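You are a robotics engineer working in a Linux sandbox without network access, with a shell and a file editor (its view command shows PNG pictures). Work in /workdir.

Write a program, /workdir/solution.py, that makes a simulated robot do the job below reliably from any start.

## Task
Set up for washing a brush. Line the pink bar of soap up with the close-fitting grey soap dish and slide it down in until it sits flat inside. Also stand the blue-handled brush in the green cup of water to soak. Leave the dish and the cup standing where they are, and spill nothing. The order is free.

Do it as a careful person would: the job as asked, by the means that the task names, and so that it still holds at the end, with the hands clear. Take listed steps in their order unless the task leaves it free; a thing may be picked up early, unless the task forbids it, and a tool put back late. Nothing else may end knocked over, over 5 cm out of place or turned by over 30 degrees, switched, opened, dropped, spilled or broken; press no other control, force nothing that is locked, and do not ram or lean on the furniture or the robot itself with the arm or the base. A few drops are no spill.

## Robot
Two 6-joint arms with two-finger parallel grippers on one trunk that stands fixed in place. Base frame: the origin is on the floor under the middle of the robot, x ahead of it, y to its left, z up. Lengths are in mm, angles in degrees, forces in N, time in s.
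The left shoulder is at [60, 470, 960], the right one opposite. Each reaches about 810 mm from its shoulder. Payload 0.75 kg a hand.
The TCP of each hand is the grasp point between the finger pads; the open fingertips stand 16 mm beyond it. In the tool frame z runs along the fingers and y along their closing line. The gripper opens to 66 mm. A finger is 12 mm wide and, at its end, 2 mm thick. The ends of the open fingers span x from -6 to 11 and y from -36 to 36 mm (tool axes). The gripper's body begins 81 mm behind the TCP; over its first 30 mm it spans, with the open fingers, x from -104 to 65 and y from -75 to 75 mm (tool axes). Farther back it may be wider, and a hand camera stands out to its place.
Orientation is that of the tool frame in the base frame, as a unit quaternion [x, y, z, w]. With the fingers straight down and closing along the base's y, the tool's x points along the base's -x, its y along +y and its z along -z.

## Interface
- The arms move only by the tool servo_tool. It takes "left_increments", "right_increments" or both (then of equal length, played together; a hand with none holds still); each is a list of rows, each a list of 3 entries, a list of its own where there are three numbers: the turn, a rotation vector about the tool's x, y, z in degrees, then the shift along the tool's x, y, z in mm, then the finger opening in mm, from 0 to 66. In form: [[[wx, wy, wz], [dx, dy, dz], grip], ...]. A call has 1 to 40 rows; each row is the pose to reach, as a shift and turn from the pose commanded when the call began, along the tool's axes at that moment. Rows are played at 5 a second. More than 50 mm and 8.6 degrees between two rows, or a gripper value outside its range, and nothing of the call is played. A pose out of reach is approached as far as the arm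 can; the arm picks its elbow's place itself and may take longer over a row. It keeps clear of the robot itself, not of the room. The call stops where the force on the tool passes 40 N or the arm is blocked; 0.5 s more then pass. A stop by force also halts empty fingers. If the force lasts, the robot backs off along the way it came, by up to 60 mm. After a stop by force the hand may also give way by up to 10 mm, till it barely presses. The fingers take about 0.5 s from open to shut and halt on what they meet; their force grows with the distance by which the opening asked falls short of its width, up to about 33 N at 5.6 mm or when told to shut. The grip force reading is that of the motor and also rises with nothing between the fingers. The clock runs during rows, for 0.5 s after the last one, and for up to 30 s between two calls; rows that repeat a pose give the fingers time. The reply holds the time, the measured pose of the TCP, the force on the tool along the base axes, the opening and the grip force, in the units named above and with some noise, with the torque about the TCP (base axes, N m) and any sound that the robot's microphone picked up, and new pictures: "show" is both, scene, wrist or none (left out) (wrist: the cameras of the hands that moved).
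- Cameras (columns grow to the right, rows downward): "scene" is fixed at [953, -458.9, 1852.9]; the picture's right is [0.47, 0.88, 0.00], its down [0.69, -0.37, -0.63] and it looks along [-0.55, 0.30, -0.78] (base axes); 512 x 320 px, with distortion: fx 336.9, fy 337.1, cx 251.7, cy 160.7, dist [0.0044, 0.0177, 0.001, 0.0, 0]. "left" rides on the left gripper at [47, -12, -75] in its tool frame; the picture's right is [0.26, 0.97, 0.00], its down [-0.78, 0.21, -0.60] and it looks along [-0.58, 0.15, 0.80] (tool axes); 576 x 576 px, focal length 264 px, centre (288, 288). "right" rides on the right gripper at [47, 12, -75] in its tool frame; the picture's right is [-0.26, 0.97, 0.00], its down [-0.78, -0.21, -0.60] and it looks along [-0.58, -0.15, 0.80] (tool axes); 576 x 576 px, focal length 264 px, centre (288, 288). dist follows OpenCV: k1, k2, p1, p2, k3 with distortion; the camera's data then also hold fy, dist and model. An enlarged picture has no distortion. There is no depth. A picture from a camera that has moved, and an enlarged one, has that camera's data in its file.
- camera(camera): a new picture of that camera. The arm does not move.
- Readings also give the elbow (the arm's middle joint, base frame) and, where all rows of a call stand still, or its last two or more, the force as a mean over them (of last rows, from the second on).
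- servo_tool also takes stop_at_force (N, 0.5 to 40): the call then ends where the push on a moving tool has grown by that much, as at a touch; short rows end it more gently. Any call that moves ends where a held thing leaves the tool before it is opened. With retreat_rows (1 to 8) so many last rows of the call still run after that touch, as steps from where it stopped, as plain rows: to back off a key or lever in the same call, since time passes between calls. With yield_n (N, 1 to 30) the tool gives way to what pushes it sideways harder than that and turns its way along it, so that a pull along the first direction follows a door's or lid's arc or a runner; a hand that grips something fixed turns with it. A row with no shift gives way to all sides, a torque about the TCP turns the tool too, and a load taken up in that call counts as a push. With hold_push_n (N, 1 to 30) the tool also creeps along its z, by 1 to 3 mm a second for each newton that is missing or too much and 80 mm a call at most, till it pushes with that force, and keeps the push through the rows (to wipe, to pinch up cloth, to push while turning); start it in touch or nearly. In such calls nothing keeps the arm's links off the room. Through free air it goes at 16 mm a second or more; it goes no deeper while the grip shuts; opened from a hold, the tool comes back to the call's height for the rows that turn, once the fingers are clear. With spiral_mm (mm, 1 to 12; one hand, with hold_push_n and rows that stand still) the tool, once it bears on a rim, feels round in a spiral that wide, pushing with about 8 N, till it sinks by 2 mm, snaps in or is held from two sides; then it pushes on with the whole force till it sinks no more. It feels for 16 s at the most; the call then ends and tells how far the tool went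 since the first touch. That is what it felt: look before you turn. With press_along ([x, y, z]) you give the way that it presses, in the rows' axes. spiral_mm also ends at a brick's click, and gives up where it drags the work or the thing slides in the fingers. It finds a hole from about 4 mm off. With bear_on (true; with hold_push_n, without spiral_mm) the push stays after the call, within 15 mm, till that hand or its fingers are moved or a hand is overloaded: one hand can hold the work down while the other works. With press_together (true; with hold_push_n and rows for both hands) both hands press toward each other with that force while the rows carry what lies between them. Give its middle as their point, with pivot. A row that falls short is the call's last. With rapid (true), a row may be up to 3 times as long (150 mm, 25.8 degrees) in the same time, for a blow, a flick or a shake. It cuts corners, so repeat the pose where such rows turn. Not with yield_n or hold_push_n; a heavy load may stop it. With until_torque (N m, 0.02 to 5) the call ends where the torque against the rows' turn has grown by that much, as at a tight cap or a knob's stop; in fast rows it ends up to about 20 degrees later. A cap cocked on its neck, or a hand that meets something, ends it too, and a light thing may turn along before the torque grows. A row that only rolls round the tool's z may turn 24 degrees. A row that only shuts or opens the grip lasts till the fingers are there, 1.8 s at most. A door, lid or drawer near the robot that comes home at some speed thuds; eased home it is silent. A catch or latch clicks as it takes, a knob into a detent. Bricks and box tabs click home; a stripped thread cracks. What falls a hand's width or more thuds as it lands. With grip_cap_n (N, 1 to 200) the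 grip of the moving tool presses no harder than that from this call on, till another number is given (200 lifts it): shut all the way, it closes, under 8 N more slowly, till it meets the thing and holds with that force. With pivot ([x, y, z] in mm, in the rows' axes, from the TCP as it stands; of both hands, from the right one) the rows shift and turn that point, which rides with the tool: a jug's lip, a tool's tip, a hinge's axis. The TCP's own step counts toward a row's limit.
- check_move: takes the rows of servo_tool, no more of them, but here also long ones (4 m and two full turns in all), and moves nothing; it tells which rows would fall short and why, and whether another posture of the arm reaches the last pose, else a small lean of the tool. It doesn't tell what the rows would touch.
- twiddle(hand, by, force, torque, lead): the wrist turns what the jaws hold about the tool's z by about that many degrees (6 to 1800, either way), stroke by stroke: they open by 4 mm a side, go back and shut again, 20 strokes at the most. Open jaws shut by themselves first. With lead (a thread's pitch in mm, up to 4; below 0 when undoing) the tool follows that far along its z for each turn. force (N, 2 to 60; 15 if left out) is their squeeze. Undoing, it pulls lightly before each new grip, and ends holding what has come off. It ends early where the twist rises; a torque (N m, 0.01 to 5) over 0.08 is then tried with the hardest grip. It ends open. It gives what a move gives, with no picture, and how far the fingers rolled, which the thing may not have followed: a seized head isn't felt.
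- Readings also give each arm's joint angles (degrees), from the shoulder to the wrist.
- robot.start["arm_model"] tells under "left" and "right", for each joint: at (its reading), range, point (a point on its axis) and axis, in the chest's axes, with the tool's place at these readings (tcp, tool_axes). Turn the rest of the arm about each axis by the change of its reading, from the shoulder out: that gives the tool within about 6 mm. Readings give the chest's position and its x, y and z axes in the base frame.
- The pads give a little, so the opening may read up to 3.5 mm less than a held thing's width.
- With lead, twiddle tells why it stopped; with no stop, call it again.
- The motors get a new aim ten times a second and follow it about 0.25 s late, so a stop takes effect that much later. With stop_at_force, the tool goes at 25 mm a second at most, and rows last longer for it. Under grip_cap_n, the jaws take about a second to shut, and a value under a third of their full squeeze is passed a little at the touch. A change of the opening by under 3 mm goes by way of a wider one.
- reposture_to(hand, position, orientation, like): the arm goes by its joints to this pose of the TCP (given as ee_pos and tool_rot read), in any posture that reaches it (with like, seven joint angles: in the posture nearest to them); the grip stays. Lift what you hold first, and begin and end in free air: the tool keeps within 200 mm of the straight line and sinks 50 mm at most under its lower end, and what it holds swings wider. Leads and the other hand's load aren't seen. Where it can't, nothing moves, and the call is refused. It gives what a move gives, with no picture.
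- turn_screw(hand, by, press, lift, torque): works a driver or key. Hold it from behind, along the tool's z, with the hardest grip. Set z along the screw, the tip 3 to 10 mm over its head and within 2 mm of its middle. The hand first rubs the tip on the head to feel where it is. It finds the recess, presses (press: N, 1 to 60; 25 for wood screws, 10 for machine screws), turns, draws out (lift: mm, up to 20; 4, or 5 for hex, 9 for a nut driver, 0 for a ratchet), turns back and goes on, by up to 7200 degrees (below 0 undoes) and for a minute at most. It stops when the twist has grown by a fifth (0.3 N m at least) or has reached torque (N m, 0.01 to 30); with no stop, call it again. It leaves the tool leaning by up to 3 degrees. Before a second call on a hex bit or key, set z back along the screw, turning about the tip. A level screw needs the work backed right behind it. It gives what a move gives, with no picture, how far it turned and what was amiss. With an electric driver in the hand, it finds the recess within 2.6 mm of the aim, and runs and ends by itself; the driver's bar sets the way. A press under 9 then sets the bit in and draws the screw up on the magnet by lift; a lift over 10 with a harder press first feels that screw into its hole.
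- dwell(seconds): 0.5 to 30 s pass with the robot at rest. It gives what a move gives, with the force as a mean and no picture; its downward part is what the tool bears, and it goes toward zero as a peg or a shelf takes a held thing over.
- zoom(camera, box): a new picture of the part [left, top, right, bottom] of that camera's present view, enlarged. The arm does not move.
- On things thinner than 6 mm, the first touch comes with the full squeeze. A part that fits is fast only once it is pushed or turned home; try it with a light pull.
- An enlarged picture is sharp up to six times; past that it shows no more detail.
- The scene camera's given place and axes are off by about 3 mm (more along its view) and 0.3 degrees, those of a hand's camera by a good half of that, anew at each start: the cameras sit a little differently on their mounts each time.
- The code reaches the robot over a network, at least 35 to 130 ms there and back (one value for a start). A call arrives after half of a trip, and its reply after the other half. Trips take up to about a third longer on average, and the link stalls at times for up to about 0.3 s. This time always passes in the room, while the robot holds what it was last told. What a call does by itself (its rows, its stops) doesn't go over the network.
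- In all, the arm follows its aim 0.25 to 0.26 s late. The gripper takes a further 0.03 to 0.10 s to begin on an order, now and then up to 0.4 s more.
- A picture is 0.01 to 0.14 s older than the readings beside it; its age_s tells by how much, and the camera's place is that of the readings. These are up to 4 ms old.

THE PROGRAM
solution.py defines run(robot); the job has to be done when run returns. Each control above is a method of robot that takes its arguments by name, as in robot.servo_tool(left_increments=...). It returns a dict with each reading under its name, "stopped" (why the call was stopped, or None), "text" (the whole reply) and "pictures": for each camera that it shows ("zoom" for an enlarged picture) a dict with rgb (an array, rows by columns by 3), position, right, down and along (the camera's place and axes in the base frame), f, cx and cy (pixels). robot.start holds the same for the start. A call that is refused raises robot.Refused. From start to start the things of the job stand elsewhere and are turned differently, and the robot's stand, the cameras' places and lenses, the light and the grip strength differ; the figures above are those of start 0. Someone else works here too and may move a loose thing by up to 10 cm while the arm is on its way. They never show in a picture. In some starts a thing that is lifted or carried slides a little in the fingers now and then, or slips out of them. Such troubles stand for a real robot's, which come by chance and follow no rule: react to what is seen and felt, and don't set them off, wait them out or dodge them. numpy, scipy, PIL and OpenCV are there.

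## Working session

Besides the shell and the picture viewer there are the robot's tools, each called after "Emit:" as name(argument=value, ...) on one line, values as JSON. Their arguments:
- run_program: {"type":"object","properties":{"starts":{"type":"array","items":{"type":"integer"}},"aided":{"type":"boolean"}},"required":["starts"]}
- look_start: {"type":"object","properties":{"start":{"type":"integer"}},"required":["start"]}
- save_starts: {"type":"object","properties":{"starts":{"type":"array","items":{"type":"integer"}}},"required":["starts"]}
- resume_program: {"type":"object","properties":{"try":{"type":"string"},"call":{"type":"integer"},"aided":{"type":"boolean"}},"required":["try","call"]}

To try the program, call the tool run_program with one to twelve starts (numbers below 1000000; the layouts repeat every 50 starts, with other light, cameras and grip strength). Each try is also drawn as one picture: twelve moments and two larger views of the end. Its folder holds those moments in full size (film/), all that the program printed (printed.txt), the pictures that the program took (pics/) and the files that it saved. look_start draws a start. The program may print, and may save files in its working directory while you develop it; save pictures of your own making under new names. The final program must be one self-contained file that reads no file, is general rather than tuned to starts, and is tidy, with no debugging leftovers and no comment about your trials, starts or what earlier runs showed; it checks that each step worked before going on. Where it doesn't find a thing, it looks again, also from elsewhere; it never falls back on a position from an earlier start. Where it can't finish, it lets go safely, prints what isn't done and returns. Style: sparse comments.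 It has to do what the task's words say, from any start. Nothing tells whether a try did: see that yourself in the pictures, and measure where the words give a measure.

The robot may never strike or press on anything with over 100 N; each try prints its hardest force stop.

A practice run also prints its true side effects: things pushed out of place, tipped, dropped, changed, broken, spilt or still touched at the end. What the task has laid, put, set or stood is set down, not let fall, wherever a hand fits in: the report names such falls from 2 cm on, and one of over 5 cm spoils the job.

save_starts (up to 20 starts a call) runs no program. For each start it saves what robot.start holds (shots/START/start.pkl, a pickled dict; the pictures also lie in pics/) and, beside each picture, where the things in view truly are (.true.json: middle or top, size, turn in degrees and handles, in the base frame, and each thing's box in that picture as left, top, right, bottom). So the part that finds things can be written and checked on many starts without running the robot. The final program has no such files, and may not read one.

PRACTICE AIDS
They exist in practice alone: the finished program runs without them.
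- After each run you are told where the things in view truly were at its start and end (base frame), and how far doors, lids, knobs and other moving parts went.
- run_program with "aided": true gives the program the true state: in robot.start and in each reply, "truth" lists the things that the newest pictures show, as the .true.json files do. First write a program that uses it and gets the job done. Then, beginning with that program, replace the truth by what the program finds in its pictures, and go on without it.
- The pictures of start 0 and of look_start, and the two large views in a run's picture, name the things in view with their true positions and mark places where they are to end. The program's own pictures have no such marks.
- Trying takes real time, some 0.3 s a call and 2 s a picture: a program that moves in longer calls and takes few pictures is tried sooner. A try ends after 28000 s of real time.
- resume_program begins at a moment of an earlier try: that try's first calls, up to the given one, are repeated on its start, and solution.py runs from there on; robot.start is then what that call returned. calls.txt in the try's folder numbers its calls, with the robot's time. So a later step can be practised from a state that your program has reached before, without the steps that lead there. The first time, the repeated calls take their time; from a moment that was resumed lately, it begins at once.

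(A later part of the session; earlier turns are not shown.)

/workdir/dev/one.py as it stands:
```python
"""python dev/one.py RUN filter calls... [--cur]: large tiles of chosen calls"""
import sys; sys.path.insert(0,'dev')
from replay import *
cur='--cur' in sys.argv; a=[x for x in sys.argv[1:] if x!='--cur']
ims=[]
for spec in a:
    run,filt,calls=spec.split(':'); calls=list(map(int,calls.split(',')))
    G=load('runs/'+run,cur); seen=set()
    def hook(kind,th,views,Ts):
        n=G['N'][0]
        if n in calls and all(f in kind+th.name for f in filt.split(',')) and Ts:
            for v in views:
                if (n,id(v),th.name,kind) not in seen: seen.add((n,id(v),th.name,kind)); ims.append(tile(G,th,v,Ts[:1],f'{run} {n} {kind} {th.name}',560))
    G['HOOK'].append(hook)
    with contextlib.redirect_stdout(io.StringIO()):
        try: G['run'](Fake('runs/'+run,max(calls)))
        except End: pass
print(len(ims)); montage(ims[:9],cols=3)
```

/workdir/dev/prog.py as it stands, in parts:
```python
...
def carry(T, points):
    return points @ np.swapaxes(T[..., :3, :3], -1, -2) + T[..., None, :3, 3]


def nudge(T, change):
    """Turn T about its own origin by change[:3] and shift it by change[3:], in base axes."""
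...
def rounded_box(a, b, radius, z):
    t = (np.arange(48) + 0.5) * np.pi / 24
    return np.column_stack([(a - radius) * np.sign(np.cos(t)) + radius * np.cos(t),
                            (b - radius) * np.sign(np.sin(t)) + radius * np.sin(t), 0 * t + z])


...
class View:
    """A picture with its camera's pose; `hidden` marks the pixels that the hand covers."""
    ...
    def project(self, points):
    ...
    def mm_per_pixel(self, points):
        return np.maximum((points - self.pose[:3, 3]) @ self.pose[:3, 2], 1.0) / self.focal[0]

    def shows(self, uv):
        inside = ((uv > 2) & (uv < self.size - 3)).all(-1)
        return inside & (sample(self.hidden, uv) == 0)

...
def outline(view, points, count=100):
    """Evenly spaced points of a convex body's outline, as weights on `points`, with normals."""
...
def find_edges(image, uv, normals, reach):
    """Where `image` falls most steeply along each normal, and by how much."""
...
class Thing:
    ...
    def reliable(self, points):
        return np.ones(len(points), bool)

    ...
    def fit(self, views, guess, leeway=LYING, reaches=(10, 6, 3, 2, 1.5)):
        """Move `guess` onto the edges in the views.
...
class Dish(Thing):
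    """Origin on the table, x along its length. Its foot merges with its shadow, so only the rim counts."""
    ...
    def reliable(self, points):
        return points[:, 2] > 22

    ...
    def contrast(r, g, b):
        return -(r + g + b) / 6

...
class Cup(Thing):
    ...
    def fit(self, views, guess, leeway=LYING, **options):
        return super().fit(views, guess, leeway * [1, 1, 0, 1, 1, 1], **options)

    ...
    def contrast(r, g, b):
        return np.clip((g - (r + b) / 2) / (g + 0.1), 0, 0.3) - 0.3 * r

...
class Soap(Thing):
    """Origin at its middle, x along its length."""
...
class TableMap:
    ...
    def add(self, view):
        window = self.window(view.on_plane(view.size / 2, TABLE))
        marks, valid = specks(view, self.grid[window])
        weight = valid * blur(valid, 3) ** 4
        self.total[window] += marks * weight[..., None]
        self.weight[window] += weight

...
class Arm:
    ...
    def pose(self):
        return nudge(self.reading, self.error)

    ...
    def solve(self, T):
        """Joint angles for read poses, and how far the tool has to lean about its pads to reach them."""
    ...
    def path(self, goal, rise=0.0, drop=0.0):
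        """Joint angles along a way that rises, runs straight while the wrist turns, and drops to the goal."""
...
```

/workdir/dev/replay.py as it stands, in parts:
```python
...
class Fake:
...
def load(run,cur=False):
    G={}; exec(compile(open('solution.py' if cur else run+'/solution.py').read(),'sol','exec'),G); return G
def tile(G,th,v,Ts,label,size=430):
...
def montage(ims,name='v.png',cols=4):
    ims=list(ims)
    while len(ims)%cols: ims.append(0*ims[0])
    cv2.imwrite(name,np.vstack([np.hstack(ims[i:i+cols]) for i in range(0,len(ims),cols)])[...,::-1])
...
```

View /workdir/v.png

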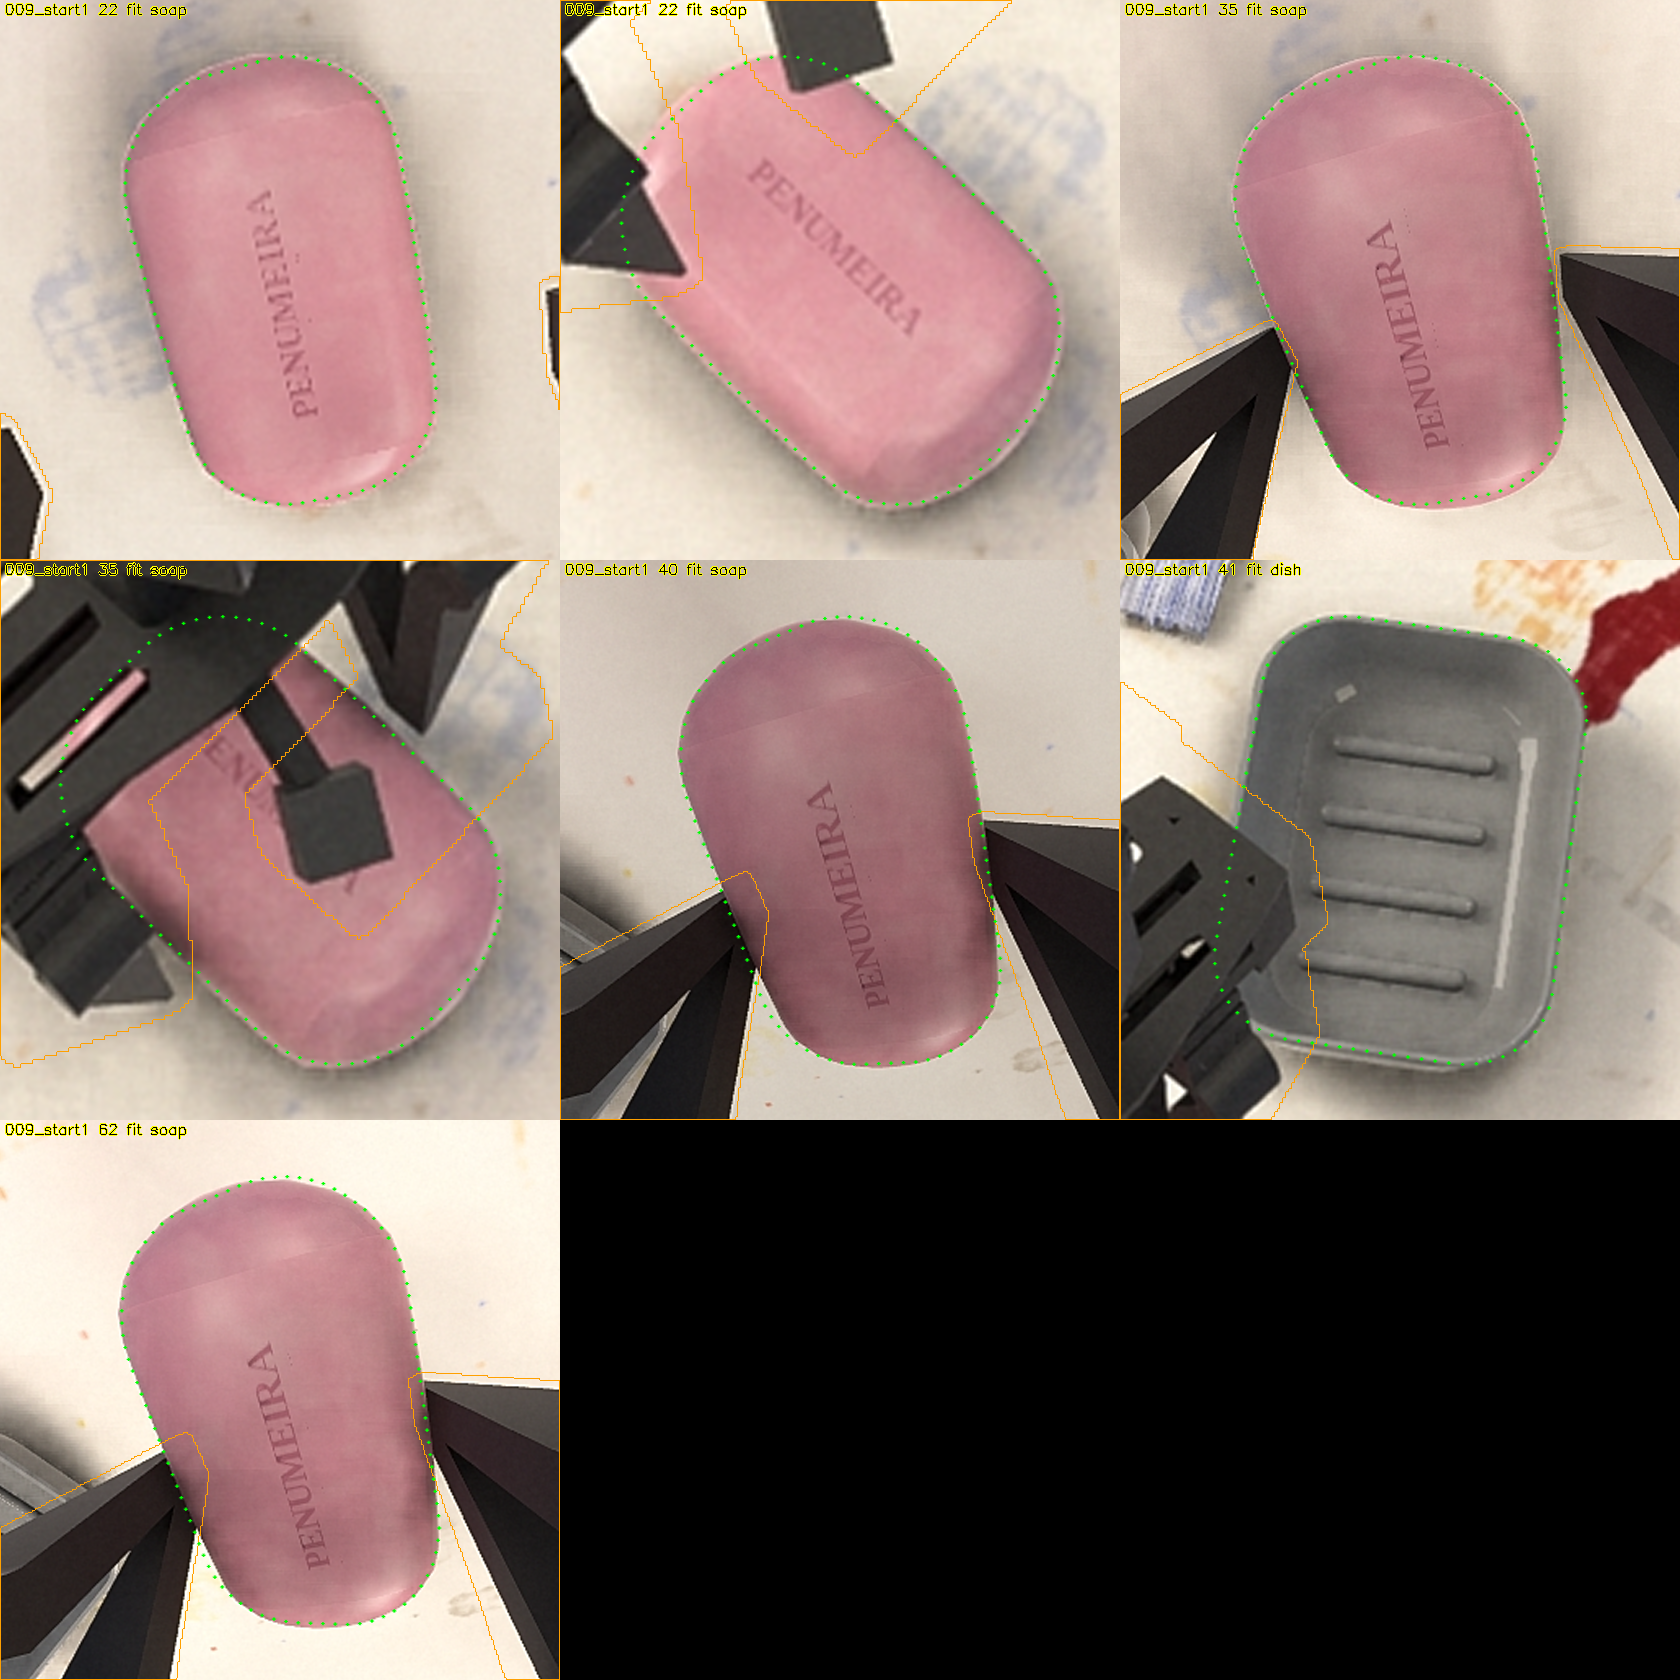

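```bash
cd /workdir; cat > dev/collect.py <<'E'
"""collect views of static things from runs -> dev/coll.pkl"""
import sys,glob; sys.path.insert(0,'dev')
from replay import *
out=[]
for run in sys.argv[1:]:
    G=load(run); seen=set(); state={'stop':False}
    def hook(kind,th,views,Ts):
        n=G['N'][0]
        if kind=='detect' and not Ts: return
        for v in views:
            if (id(v),th.name) in seen: continue
            if kind=='detect' and (th.pose is None and len(views)==1 and n<13): pass
            seen.add((id(v),th.name)); keep.append(v)
            out.append(dict(run=run,n=n,kind=kind,name=th.name,T=Ts[0],rgb=cv2.imencode('.png',v.rgb.astype(np.uint8))[1],pose=v.pose.copy(),focal=v.focal,centre=v.centre,dist=v.dist,hidden=cv2.imencode('.png',v.hidden)[1],nv=len(views)))
    keep=[]
    G['HOOK'].append(hook)
    with contextlib.redirect_stdout(io.StringIO()):
        try: G['run'](Fake(run,75))
        except End: pass
    print(run,len(out),flush=True)
pickle.dump(out,open('dev/coll_%s.pkl'%sys.argv[1].split('_')[-1],'wb'))
E
(python dev/collect.py runs/009_start{1,2,3,5} & python dev/collect.py runs/009_start{6,7,9,12}; wait); for s in 2 7; do grep -v follow runs/009_start$s/printed.txt | cut -c1-170 | sed -n '14,62p'; done
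```

```text
runs/009_start1 39
runs/009_start6 47
runs/009_start7 99
runs/009_start2 93
runs/009_start3 137
runs/009_start9 150
runs/009_start5 187
runs/009_start12 196
#11 HOME? brush False 
   #11 detect soap [(0.98, [455.0, -266.0], -151)]
   #11 detect soap [(0.95, [455.0, -266.0], 29)]
   #12 detect soap [(0.77, [455.0, -266.0], 28)]
   #12 detect brush [(0.09, [652.0, -426.0], -84)]
   #12 detect brush [(1.0, [505.0, 35.0], -168), (0.26, [661.0, -446.0], -77)]
   #12 detect brush [(0.92, [506.0, 35.0], -169)]
   #13 detect brush [(0.9, [506.0, 35.0], -169)]
#13 GRASP soap right tilt 15 at [ 455.4 -265.8  875.0] yaw 28.2 pitch -0.0 roll 0.0 0.0s
   #15 hand right located True err [-3.3 -1.8  1.4 -2.1 -1.7  1.4] mount [ 44.7  12.4 -73.3] at [ 453.0 -268.0  971.4] 2.7s
   #16 fit soap v2 sup 0.79 vis 2.00 [ 455.4 -265.8  875.0] yaw 28.5 pitch -0.0 roll 0.0 d [0.0 0.0 0.4 0.0 0.0 0.0]
   #18 hand right located True err [-3.1 -1.6  2.0 -3.1 -1.8  0.7] mount [ 44.7  12.4 -73.4] at [ 452.5 -266.4  927.1] 1.9s
   #19 fit soap v2 sup 0.72 vis 1.92 [ 455.4 -265.9  875.0] yaw 28.6 pitch -0.0 roll 0.0 d [ 0.0  0.0  0.0 -0.0 -0.2  0.0]
   #21 hand right located True err [-3.2 -1.5  1.9 -3.2 -0.9  0.2] mount [ 44.6  12.4 -73.3] at [ 454.1 -265.1  916.9] 2.0s
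   #22 fit soap v2 sup 0.70 vis 1.89 [ 455.6 -265.6  875.0] yaw 28.5 pitch -0.0 roll 0.0 d [ 0.0  0.0 -0.1  0.3  0.2  0.0]
   #24 hand right located True err [-2.8 -1.5  2.6 -3.1 -2.3  4.4] mount [ 45.5  13.6 -69.0] at [ 454.5 -267.8  887.3] 2.4s
   #25 fit soap v2 sup 0.63 vis 1.63 [ 455.3 -266.6  875.0] yaw 28.7 pitch -0.0 roll 0.0 d [ 0.0  0.0  0.2 -0.7 -0.7  0.0]
   #26 grip right 0 gap 53.6 force 21.6
#27 PICKED soap gap 53.6
   #28 hand right located True err [-3.2 -1.4  1.8 -2.7 -2.6  5.2] mount [ 45.5  13.6 -69.0] at [ 454.7 -269.1  935.2] 1.8s
   #29 fit soap v1 sup 0.83 vis 0.84 [ 456.2 -267.4  921.8] yaw 28.8 pitch -2.8 roll -4.0 d [-3.7 -3.3  0.9  0.8 -0.1 -2.0]
   #29 inhand [ -1.4   0.8 -13.5] yaw 0.4 pitch 12.0 roll -3.9
   #30 detect dish [(0.99, [528.0, -89.0], 40)]
   #30 fit dish v1 sup 0.99 vis 0.76 [528.3 -89.1 860.0] yaw 40.4 pitch -0.0 roll 0.0 d [ 0.0  0.0  0.0 -0.1  0.1  0.0]
   #33 hand right located True err [-3.5 -2.2  0.1 -1.6 -1.1  2.7] mount [ 45.5  13.6 -69.0] at [528.2 -89.1 939.5] 1.8s
   #34 fit soap v1 sup 0.89 vis 0.83 [527.4 -87.0 926.7] yaw 38.6 pitch 0.1 roll -1.7 d [-1.2  0.4  0.2 -0.8  0.6  0.6]
   #34 inhand [ -2.0   1.4 -12.8] yaw 0.6 pitch 12.5 roll -5.0
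   #34 fit dish v2 sup 0.86 vis 0.96 [529.6 -87.8 860.0] yaw 40.7 pitch -0.0 roll 0.0 d [0.0 0.0 0.4 1.8 0.2 0.0]
   #36 hand right located True err [-3.3 -1.9  0.4 -1.5 -2.3  2.7] mount [ 45.5  13.6 -69.0] at [530.9 -91.9 919.5] 1.9s
   #37 fit soap v1 sup 0.80 vis 0.83 [529.9 -89.5 906.8] yaw 40.9 pitch 0.1 roll 0.4 d [ 0.3  0.1 -0.4  0.1 -0.1  0.0]
   #37 inhand [ -2.0   1.3 -12.8] yaw 0.2 pitch 12.5 roll -4.9
   #37 fit dish v2 sup 0.95 vis 0.97 [528.8 -87.3 860.0] yaw 39.9 pitch -0.0 roll 0.0 d [ 0.0  0.0 -0.9 -0.2  1.0  0.0]
   #42 hand right located True err [-3.7 -2.3  0.1 -2.4 -1.1  2.4] mount [ 45.5  13.6 -69.0] at [529.4 -87.5 921.0] 1.7s
   #43 fit soap v1 sup 0.83 vis 0.83 [528.7 -85.1 908.2] yaw 39.4 pitch -0.6 roll -0.4 d [ 0.1 -0.1 -0.2  0.0 -0.0 -0.1]
   #43 inhand [ -2.0   1.3 -12.8] yaw 0.0 pitch 12.4 roll -4.8
   #43 fit dish v2 sup 0.85 vis 1.01 [529.0 -86.6 860.0] yaw 38.8 pitch -0.0 roll 0.0 d [ 0.0  0.0 -1.0  0.6  0.4  0.0]
   #45 hand right located True err [-3.5 -2.0  0.5 -1.7 -1.9  2.5] mount [ 45.5  13.6 -69.0] at [530.2 -89.3 907.1] 1.8s
   #46 fit soap v1 sup 0.82 vis 0.84 [529.5 -87.2 894.6] yaw 37.6 pitch 0.2 roll 1.6 d [ 1.1  0.1 -1.3 -0.0 -0.5  0.2]
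   #46 inhand [ -2.0   0.8 -12.5] yaw -1.4 pitch 12.4 roll -4.0
   #46 fit dish v2 sup 0.88 vis 1.01 [529.0 -86.8 860.0] yaw 39.6 pitch -0.0 roll 0.0 d [ 0.0  0.0  0.8 -0.2 -0.2  0.0]
   #48 grip right 62 gap 61.9 force 0.1
#50 RELEASED
   #51 hand right located True err [-3.3 -2.1 -0.2 -1.5 -1.5  2.6] mount [ 45.5  13.6 -69.0] at [529.7 -86.8 961.2] 2.1s
   #52 fit soap v2 sup 0.74 vis 1.98 [526.9 -85.2 889.2] yaw 40.0 pitch -2.2 roll -6.7 d [-6.7 -2.3  0.2 -0.6  2.6  4.2]
   #52 fit soap v2 sup 0.74 vis 1.98 [526.9 -85.3 889.2] yaw -140.1 pitch 2.2 roll 6.6 d [ 6.6  2.3  0.2  0.6 -2.5  4.2]
#52 HOME? soap False [-0.6  2.6 29.2] yaw 0.3 pitch -2.2 roll -6.7
   #55 grip right 66 gap 65.9 force 0.1
   #56 detect dish [(0.93, [529.0, -89.0], 40)]
   #56 fit dish v1 sup 0.95 vis 0.76 [528.5 -88.9 860.0] yaw 40.2 pitch -0.0 roll 0.0 d [ 0.0  0.0  0.6 -1.7 -1.3  0.0]
   #13 fit brush v1 sup 0.00 vis 1.00 [539.8 262.0 999.2] yaw -100.0 pitch 72.0 roll 0.0 d [ 0.0 -0.0  0.0  0.0  0.0  0.0]
#13 HOME? brush False 
   #13 detect soap [(1.0, [515.0, -233.0], 88)]
   #13 detect soap [(0.98, [514.0, -234.0], 88)]
   #13 detect soap [(0.55, [688.0, 325.0], -36)]
   #13 detect soap [(0.0, [678.0, 360.0], 0)]
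   #14 detect soap [(0.99, [514.0, -234.0], 87)]
   #14 detect brush [(0.81, [385.0, 301.0], -76)]
   #14 detect brush [(0.49, [408.0, 255.0], 88)]
   #15 detect brush [(0.92, [389.0, 287.0], -76)]
#15 GRASP soap right tilt -20 at [ 514.3 -233.7  875.0] yaw 87.2 pitch -0.0 roll 0.0 0.0s
   #17 hand right located True err [  3.0   1.6   2.6   5.6 -13.3   4.2] mount [ 45.3  13.9 -72.6] at [ 520.3 -254.6  966.6] 2.2s
   #18 fit soap v2 sup 0.97 vis 1.80 [ 513.9 -233.3  875.0] yaw 87.5 pitch -0.0 roll 0.0 d [0.0 0.0 0.2 0.3 0.4 0.0]
   #21 hand right located True err [  2.7   1.9   2.0   5.5 -14.5   2.9] mount [ 45.3  14.0 -72.8] at [ 513.9 -243.0  924.8] 1.6s
   #22 fit soap v2 sup 0.93 vis 1.67 [ 513.9 -233.5  875.0] yaw 87.3 pitch -0.0 roll 0.0 d [ 0.0  0.0 -0.2 -0.2  0.0  0.0]
   #24 hand right located True err [  2.8   1.9   1.9   6.0 -15.0   3.0] mount [ 45.3  14.0 -72.8] at [ 513.6 -241.4  914.4] 1.7s
   #25 fit soap v2 sup 0.93 vis 1.62 [ 513.9 -233.4  875.0] yaw 87.3 pitch -0.0 roll 0.0 d [ 0.0  0.0  0.0  0.1 -0.0  0.0]
   #27 hand right located True err [  2.8   2.1   1.6   6.2 -14.9   3.7] mount [ 45.3  14.2 -73.0] at [ 513.5 -241.2  881.7] 2.1s
   #28 fit soap v2 sup 0.81 vis 1.39 [ 514.3 -233.3  875.0] yaw 88.1 pitch -0.0 roll 0.0 d [ 0.0  0.0  0.7  0.1 -0.3  0.0]
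   #29 grip right 0 gap 53.4 force 32.5
#31 PICKED soap gap 53.4
   #32 hand right located True err [  2.5   1.6   2.1   5.3 -14.4   2.8] mount [ 45.3  14.2 -73.0] at [ 512.3 -239.8  927.4] 1.9s
   #33 fit soap v1 sup 0.69 vis 0.81 [ 511.5 -231.6  921.1] yaw 87.4 pitch 2.3 roll -13.5 d [-13.3   2.1  -0.7   0.6   2.3  -0.4]
   #33 inhand [-5.5 -1.2 -8.6] yaw -179.8 pitch 22.0 roll -12.7
   #34 detect dish [(0.98, [466.0, -62.0], 149)]
   #34 fit dish v1 sup 0.98 vis 0.47 [466.4 -62.3 860.0] yaw -31.4 pitch -0.0 roll 0.0 d [ 0.0  0.0 -0.3  0.1 -0.2  0.0]
   #37 hand right located True err [ -1.4   4.0   1.0   7.9 -26.2  -7.1] mount [ 45.3  14.2 -73.0] at [459.0 -72.2 923.5] 2.3s
   #38 fit soap v1 sup 0.80 vis 0.80 [466.1 -75.3 918.7] yaw -32.0 pitch -1.4 roll -6.8 d [-2.0 -1.6 -0.0 -0.6 -1.0  0.8]
   #38 inhand [-5.3 -0.5 -7.5] yaw -179.4 pitch 20.5 roll -14.6
   #38 fit dish v2 sup 0.54 vis 0.87 [466.9 -61.0 860.0] yaw 149.9 pitch -0.0 roll 0.0 d [ 0.0  0.0  1.3  0.2 -1.4  0.0]
   #43 hand right located True err [ -1.6   3.6   0.7   9.2 -27.7  -7.0] mount [ 45.3  14.2 -73.0] at [460.3 -60.4 911.8] 1.9s
   #44 fit soap v1 sup 0.86 vis 0.80 [468.0 -63.0 907.2] yaw -29.5 pitch 0.7 roll -0.9 d [-1.0  1.1  1.0  0.4 -0.1  0.2]
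   #44 inhand [-5.7 -0.4 -7.4] yaw -178.7 pitch 21.8 roll -15.2
   #44 fit dish v2 sup 0.78 vis 0.78 [466.3 -60.0 860.0] yaw 149.5 pitch -0.0 roll 0.0 d [ 0.0  0.0 -0.4  1.0 -0.5  0.0]
   #46 hand right located True err [ -1.6   3.4   0.6   9.3 -28.0  -7.4] mount [ 45.3  14.2 -73.0] at [458.2 -57.4 911.8] 1.7s
   #47 fit soap v1 sup 0.85 vis 0.79 [465.9 -60.1 907.4] yaw -30.9 pitch -0.3 roll -1.2 d [-1.2 -0.4 -0.3 -0.1  0.1  0.1]
   #47 inhand [-5.7 -0.5 -7.3] yaw -178.8 pitch 21.3 roll -16.4
   #47 fit dish v2 sup 0.71 vis 0.80 [466.0 -60.0 860.0] yaw 149.6 pitch -0.0 roll 0.0 d [0.0 0.0 0.1 0.2 0.1 0.0]
   #49 hand right located True err [ -1.6   3.3   0.4   9.8 -28.4  -7.0] mount [ 45.3  14.2 -73.0] at [458.5 -58.0 898.3] 2.3s
   #50 fit soap v1 sup 0.64 vis 0.80 [466.1 -60.5 894.4] yaw -31.3 pitch 0.2 roll -3.2 d [-2.9  0.4 -0.4 -0.2  0.1  0.5]
   #50 inhand [-5.7 -0.7 -6.8] yaw -179.4 pitch 21.5 roll -19.3
   #50 fit dish v2 sup 0.51 vis 0.98 [466.1 -59.8 860.0] yaw 149.1 pitch -0.0 roll 0.0 d [ 0.0  0.0 -0.4  0.0 -0.2  0.0]
   #52 grip right 62 gap 62.3 force 0.0
#53 RELEASED
   #54 hand right located True err [ -1.8   3.3   0.9   9.5 -27.0  -8.7] mount [ 45.3  14.2 -73.0] at [459.1 -54.9 958.9] 1.8s
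   #55 fit soap v2 sup 0.75 vis 1.79 [470.1 -58.6 886.7] yaw 150.0 pitch -1.8 roll -4.2 d [-4.2 -1.8  0.8 -2.8 -3.1  1.7]
   #55 fit soap v2 sup 0.77 vis 1.79 [470.1 -58.5 886.7] yaw -30.1 pitch 1.6 roll 4.2 d [4.2 1.6 0.7 2.7 3.1 1.7]
#55 HOME? soap True [-2.7 -3.1 26.7] yaw -179.3 pitch 1.6 roll 4.2
   #59 grip right 66 gap 66.1 force 0.0
```

```bash
cd /workdir; cat > dev/shape2.py <<'E'
import sys,pickle,glob; sys.path.insert(0,'dev')
from prog import *
from replay import tile,montage
import prog
from scipy.optimize import least_squares
np.set_printoptions(precision=2,suppress=True,linewidth=200)
def mk(d):
    v=View.__new__(View); v.rgb=cv2.imdecode(d['rgb'],1).astype(np.float32); v.pose=d['pose']; v.focal=d['focal']; v.centre=d['centre']; v.dist=d['dist']
    v.size=np.array(v.rgb.shape[1::-1]); v.hidden=cv2.imdecode(d['hidden'],0); return v
ALL=[d for f in glob.glob('dev/coll_*.pkl') for d in pickle.load(open(f,'rb'))]
def bundle(th,items,model,p0,free=(2,3,4),iters=3,bias=False,verbose=True):
    p=np.array(p0,float); xs=np.zeros((len(items),6)); Ts=[T for v,T in items]
    ims=[th.contrast(*v.tone) for v,T in items]
    for it in range(iters):
        th.points=model(p); data=[]
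        for k,(v,T) in enumerate(items):
            lee=np.zeros(6); lee[list(free)]=10
            Ts[k],s,vis=th.fit([v],Ts[k],lee,reaches=(3,2,2))
            P=carry(Ts[k],th.points); w,n=outline(v,P); pts=w@P; uv=v.project(pts); sc=v.mm_per_pixel(pts)
            e,st=find_edges(ims[k],uv,n,np.clip(2.2/np.median(sc),2,40))
            g=v.shows(uv)&v.shows(e)&(st>0.04)&th.reliable(w@th.points)
            data.append((w[g],n[g],e[g],sc[g]))
        def res(p,k,x=np.zeros(6)):
            w,n,e,sc=data[k]; v=items[k][0]
            return ((v.project(carry(Ts[k]@nudge(np.eye(4),x),w@p))-e)*n).sum(1)*sc
        # Schur elimination of poses
        P0=model(p); dP=[(model(p+1e-3*np.eye(len(p))[j])-P0)/1e-3 for j in range(len(p))]
        H=np.eye(len(p))*0.3; gsum=np.zeros(len(p)); rs=[]
        for k in range(len(items)):
            r=res(P0,k)
            if len(r)<20: continue
            rs.append(r)
            Jp=np.column_stack([(res(P0+1e-3*d,k)-r)/1e-3 for d in dP]); Jx=np.column_stack([(res(P0,k,1e-3*np.eye(6)[j])-r)/1e-3 for j in free])
            W=np.sqrt(1/(1+(r/0.5)**2))[:,None]; Jp=Jp*W; Jx=Jx*W; r=r*W[:,0]
            Q=np.eye(len(r))-Jx@np.linalg.solve(Jx.T@Jx+1e-2*np.eye(len(free)),Jx.T)
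            H+=Jp.T@Q@Jp; gsum+=Jp.T@Q@r
        a=np.concatenate(rs)
        if verbose: print(it,p,'medabs %.3f rms %.3f'%(np.median(abs(a)),np.sqrt(np.mean(np.minimum(a*a,1)))),flush=True)
        p=p-np.linalg.solve(H,gsum)
    th.points=model(p)
    return p,Ts
E
cat > dev/s_soap.py <<'E'
from shape2 import *
first={}
items=[]
for d in ALL:
    if d['name']=='soap' and d['kind']=='fit' and d['nv']==2 and abs(d['T'][2,3]-875)<0.01: items.append((mk(d),d['T']))
print(len(items))
th=Soap()
def sp(a,e): return np.sign(a)*np.abs(a)**e
t=(np.arange(48)+0.5)*np.pi/24; f=(np.arange(14)+0.5)*np.pi/14-np.pi/2
def m1(p):
    a,b,c,x0,e1,e2=p; e1/=10; e2/=10
    r=sp(np.cos(f),e1)[:,None]
    return np.stack([np.sign(np.cos(t))*x0+(a-x0)*r*sp(np.cos(t),e2), b*r*sp(np.sin(t),e2), c*sp(np.sin(f),e1)[:,None]+0*t],-1).reshape(-1,3)
def m2(p):
    a,b,c,x0,e1,e2=p; e1/=10; e2/=10
    r=sp(np.cos(f),e1)[:,None]
    return np.stack([np.sign(np.sin(f))[:,None]*x0+(a-x0)*sp(np.sin(f),e1)[:,None]+0*t, b*r*sp(np.sin(t),e2), c*r*sp(np.cos(t),e2)],-1).reshape(-1,3)
def m3(p):
    a,b,c,x0,e1,e2,e3=p; e1/=10; e2/=10; e3/=10
    u=np.sin(f)[:,None]
    return np.stack([np.sign(u)*x0+(a-x0)*sp(u,e1)+0*t, b*sp(np.cos(f),e1)[:,None]*sp(np.sin(t),e2), c*sp(np.cos(f),e3)[:,None]*sp(np.cos(t),e2)],-1).reshape(-1,3)
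for m,p0 in ((m1,[43.5,28,15,25,7,9]),(m2,[43.5,28,15,25,9,7]),(m3,[43.5,28,15,25,9,7,9])):
    p,Ts=bundle(th,items,m,p0,iters=6)
    print(p)
E
cd /workdir; PYTHONPATH=dev python dev/s_soap.py
```

```text
Traceback (most recent call last):
  File "/workdir/dev/s_soap.py", line 1, in <module>
    from shape2 import *
  File "/workdir/dev/shape2.py", line 2, in <module>
    from prog import *
  File "/workdir/dev/prog.py", line 10, in <module>
    import cv2
ModuleNotFoundError: No module named 'cv2'
```

```bash
cd /workdir; python dev/s_soap.py
```

```text
98
0 [43.5 28.  15.  25.   7.   9. ] medabs 0.484 rms 0.629
1 [43.8  27.55 15.59 24.15  6.88  9.7 ] medabs 0.302 rms 0.471
2 [43.9  27.4  15.93 23.45  6.87  9.76] medabs 0.263 rms 0.432
3 [43.9  27.32 16.06 23.04  6.84  9.72] medabs 0.259 rms 0.426
4 [43.89 27.3  16.2  22.76  6.85  9.66] medabs 0.258 rms 0.424
5 [43.87 27.29 16.3  22.58  6.87  9.61] medabs 0.258 rms 0.424
[43.87 27.29 16.39 22.47  6.9   9.58]
0 [43.5 28.  15.  25.   9.   7. ] medabs 0.532 rms 0.656
1 [43.92 27.81 17.33 22.91  9.12  8.19] medabs 0.356 rms 0.517
2 [44.11 27.75 18.37 21.93  9.1   8.63] medabs 0.307 rms 0.467
3 [44.16 27.72 19.05 21.32  9.06  8.88] medabs 0.290 rms 0.446
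4 [44.17 27.72 19.49 20.98  9.03  9.  ] medabs 0.280 rms 0.440
5 [44.15 27.71 19.76 20.75  9.    9.05] medabs 0.277 rms 0.437
[44.12 27.7  19.91 20.56  8.96  9.05]
0 [43.5 28.  15.  25.   9.   7.   9. ] medabs 0.532 rms 0.656
1 [43.47 27.71 15.78 23.67  9.51  7.24  4.95] medabs 0.286 rms 0.453
2 [43.43 27.57 15.78 22.79  9.41  7.09  4.6 ] medabs 0.260 rms 0.421
3 [43.37 27.5  15.72 22.22  9.28  7.    4.37] medabs 0.255 rms 0.414
4 [43.33 27.48 15.64 21.88  9.19  6.93  4.22] medabs 0.252 rms 0.412
5 [43.29 27.47 15.58 21.66  9.13  6.89  4.11] medabs 0.254 rms 0.411
[43.27 27.47 15.52 21.46  9.07  6.86  4.03]
```

```bash
cd /workdir; cat > dev/s_soap2.py <<'E'
from shape2 import *
items=[(mk(d),d['T'],d) for d in ALL if d['name']=='soap' and d['kind']=='fit' and d['nv']==2 and abs(d['T'][2,3]-875)<0.01]
th=Soap()
def sp(a,e): return np.sign(a)*np.abs(a)**e
t=(np.arange(48)+0.5)*np.pi/24; f=(np.arange(14)+0.5)*np.pi/14-np.pi/2
def m1(p):
    a,b,c,x0,e1,e2=p; e1/=10; e2/=10
    r=sp(np.cos(f),e1)[:,None]
    return np.stack([np.sign(np.cos(t))*x0+(a-x0)*r*sp(np.cos(t),e2), b*r*sp(np.sin(t),e2), c*sp(np.sin(f),e1)[:,None]+0*t],-1).reshape(-1,3)
th.points=m1([43.87,27.29,16.0,22.47,6.9,9.58])
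ims=[]
close=[it for it in items if it[0].size[0]==576 and it[0].mm_per_pixel(it[1][:3,3])<0.45]
print(len(close))
for v,T,d in close[:6]:
    T,s,vis=th.fit([v],T,reaches=(3,2,2))
    im=tile(prog.__dict__,th,v,[T],d['run']+' %d'%d['n'],640); ims.append(im)
montage(ims,cols=3)
E
python dev/s_soap2.py
```

```text
15
```

View /workdir/v.png

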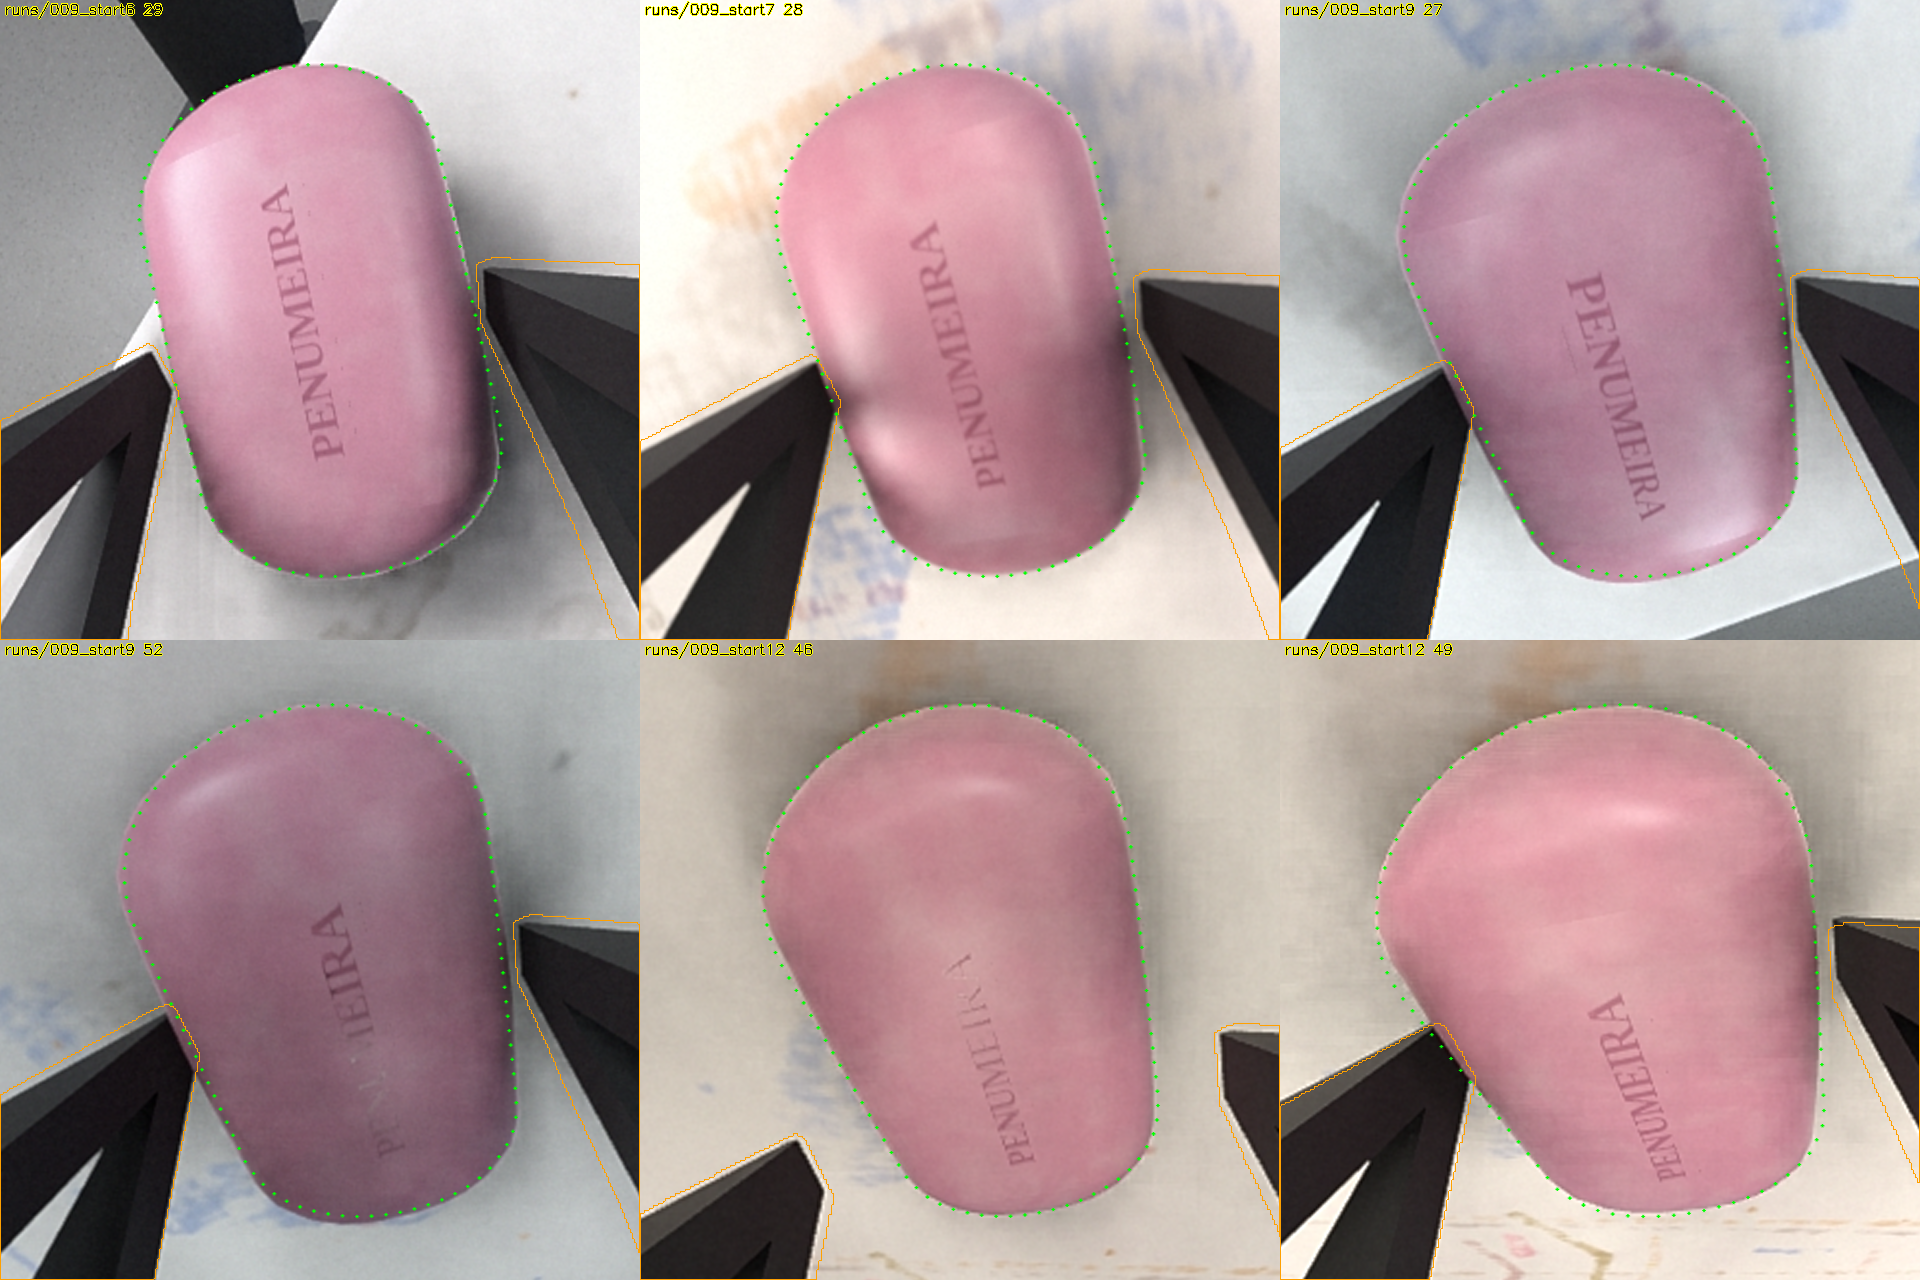

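```bash
cd /workdir; cat > dev/s_soap.py <<'E'
from shape2 import *
items=[(mk(d),d['T']) for d in ALL if d['name']=='soap' and d['kind']=='fit' and d['nv']==2 and abs(d['T'][2,3]-875)<0.01]
items=[it for it in items if it[0].size[0]==576]
print(len(items))
th=Soap()
def sp(a,e): return np.sign(a)*np.abs(a)**e
t=(np.arange(48)+0.5)*np.pi/24; f=(np.arange(14)+0.5)*np.pi/14-np.pi/2
def m1(p):
    a,c,x0,e1,e2=p; e1/=10; e2/=10; b=27.6
    r=sp(np.cos(f),e1)[:,None]
    return np.stack([np.sign(np.cos(t))*x0+(a-x0)*r*sp(np.cos(t),e2), b*r*sp(np.sin(t),e2), c*sp(np.sin(f),e1)[:,None]+0*t],-1).reshape(-1,3)
def m4(p):
    a,c,x0,e1,e2,k,x1=p; e1/=10; e2/=10; b=27.6; k/=10
    r=sp(np.cos(f),e1)[:,None]; u=np.abs(np.cos(t))
    return np.stack([np.sign(np.cos(t))*(x0+x1*(r-1)+(a-x0)*r*u**e2), b*r*np.sign(np.sin(t))*(1-k*u)*np.abs(np.sin(t)), c*sp(np.sin(f),e1)[:,None]+0*t],-1).reshape(-1,3)
for m,p0 in ((m1,[44,16,22,7,9.5]),(m4,[44,16,24,7,9.5,0.5,0])):
    p,Ts=bundle(th,items,m,p0,iters=8,free=(2,3,4,5))
    print(p, np.round([T[2,3] for T in Ts],1))
E
cat > dev/s_dish.py <<'E'
from shape2 import *
items=[(mk(d),d['T'],d) for d in ALL if d['name']=='dish' and d['kind']=='fit']
th=Dish()
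def m(p):
    a,b,r=p
    return np.vstack([rounded_box(a,b,r,23.6), rounded_box(49, 31.5, 14, 0)])
for wrist in (0,1):
    its=[it[:2] for it in items if (it[0].size[0]==576)==wrist]; print(len(its))
    p,Ts=bundle(th,its,m,[62,44.5,23],iters=4)
E
python dev/s_soap.py & python dev/s_dish.py > o2.txt; wait; cat o2.txt; python dev/one.py 009_start7:fit:38,50,55 009_start2:fit:46,52 
```

```text
49
0 [44.  16.  22.   7.   9.5] medabs 0.179 rms 0.298
1 [44.12 16.24 21.72  7.21  9.31] medabs 0.181 rms 0.284
2 [44.16 16.39 21.61  7.36  9.25] medabs 0.181 rms 0.280
3 [44.17 16.48 21.53  7.43  9.22] medabs 0.185 rms 0.281
4 [44.17 16.52 21.52  7.48  9.22] medabs 0.184 rms 0.280
5 [44.17 16.56 21.49  7.51  9.21] medabs 0.185 rms 0.280
6 [44.17 16.58 21.48  7.52  9.2 ] medabs 0.184 rms 0.280
7 [44.16 16.59 21.47  7.53  9.2 ] medabs 0.185 rms 0.281
[44.17 16.58 21.47  7.55  9.2 ] [873.1 873.7 873.7 874.6 872.1 872.9 873.3 873.9 875.8 876.  875.3 875.9 875.7 876.  876.  876.  875.3 875.5 875.3 874.1 875.  873.9 874.  873.8 873.7 874.5 874.9 874.9 874.8 875.5 875.3 875.2 875.1
 874.7 874.5 874.6 875.2 874.1 874.5 874.7 875.  874.6 875.2 875.  875.6 875.  875.  874.9 875.5]
0 [44.  16.  24.   7.   9.5  0.5  0. ] medabs 0.183 rms 0.310
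1 [44.08 15.77 22.01  6.99  8.44  0.23 -2.41] medabs 0.183 rms 0.285
2 [44.07 15.57 20.32  6.88  7.75  0.17 -4.52] medabs 0.176 rms 0.273
3 [44.11 15.37 18.96  6.79  7.55 -0.06 -6.32] medabs 0.171 rms 0.264
4 [44.08 15.16 17.82  6.69  7.25 -0.11 -7.99] medabs 0.172 rms 0.261
5 [44.07 14.93 16.94  6.63  7.11 -0.22 -9.55] medabs 0.167 rms 0.258
6 [ 44.06  14.77  16.06   6.59   6.99  -0.34 -11.09] medabs 0.167 rms 0.258
7 [ 44.03  14.53  15.37   6.48   6.81  -0.36 -12.53] medabs 0.169 rms 0.256
[ 44.02  14.29  14.75   6.35   6.71  -0.41 -13.88] [872.6 873.2 873.1 874.  871.5 872.4 872.7 873.3 875.4 875.5 874.9 875.6 875.4 875.6 875.6 875.7 874.9 875.  874.8 873.5 875.  873.4 873.5 873.4 873.6 874.  874.3 874.3 874.4 874.9 875.  874.8 874.9
 874.2 873.9 874.1 874.6 873.6 873.9 874.1 874.5 874.1 874.7 874.6 875.5 874.4 874.6 874.5 875.3]
18
0 [62.  44.5 23. ] medabs 0.770 rms 0.755
1 [61.15 43.97 23.1 ] medabs 0.606 rms 0.706
2 [60.79 43.42 22.69] medabs 0.472 rms 0.622
3 [60.73 43.08 22.61] medabs 0.400 rms 0.558
18
0 [62.  44.5 23. ] medabs 0.265 rms 0.578
1 [60.98 44.11 22.04] medabs 0.151 rms 0.501
2 [60.66 43.97 21.55] medabs 0.148 rms 0.475
3 [60.55 43.91 21.27] medabs 0.148 rms 0.470
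13
```

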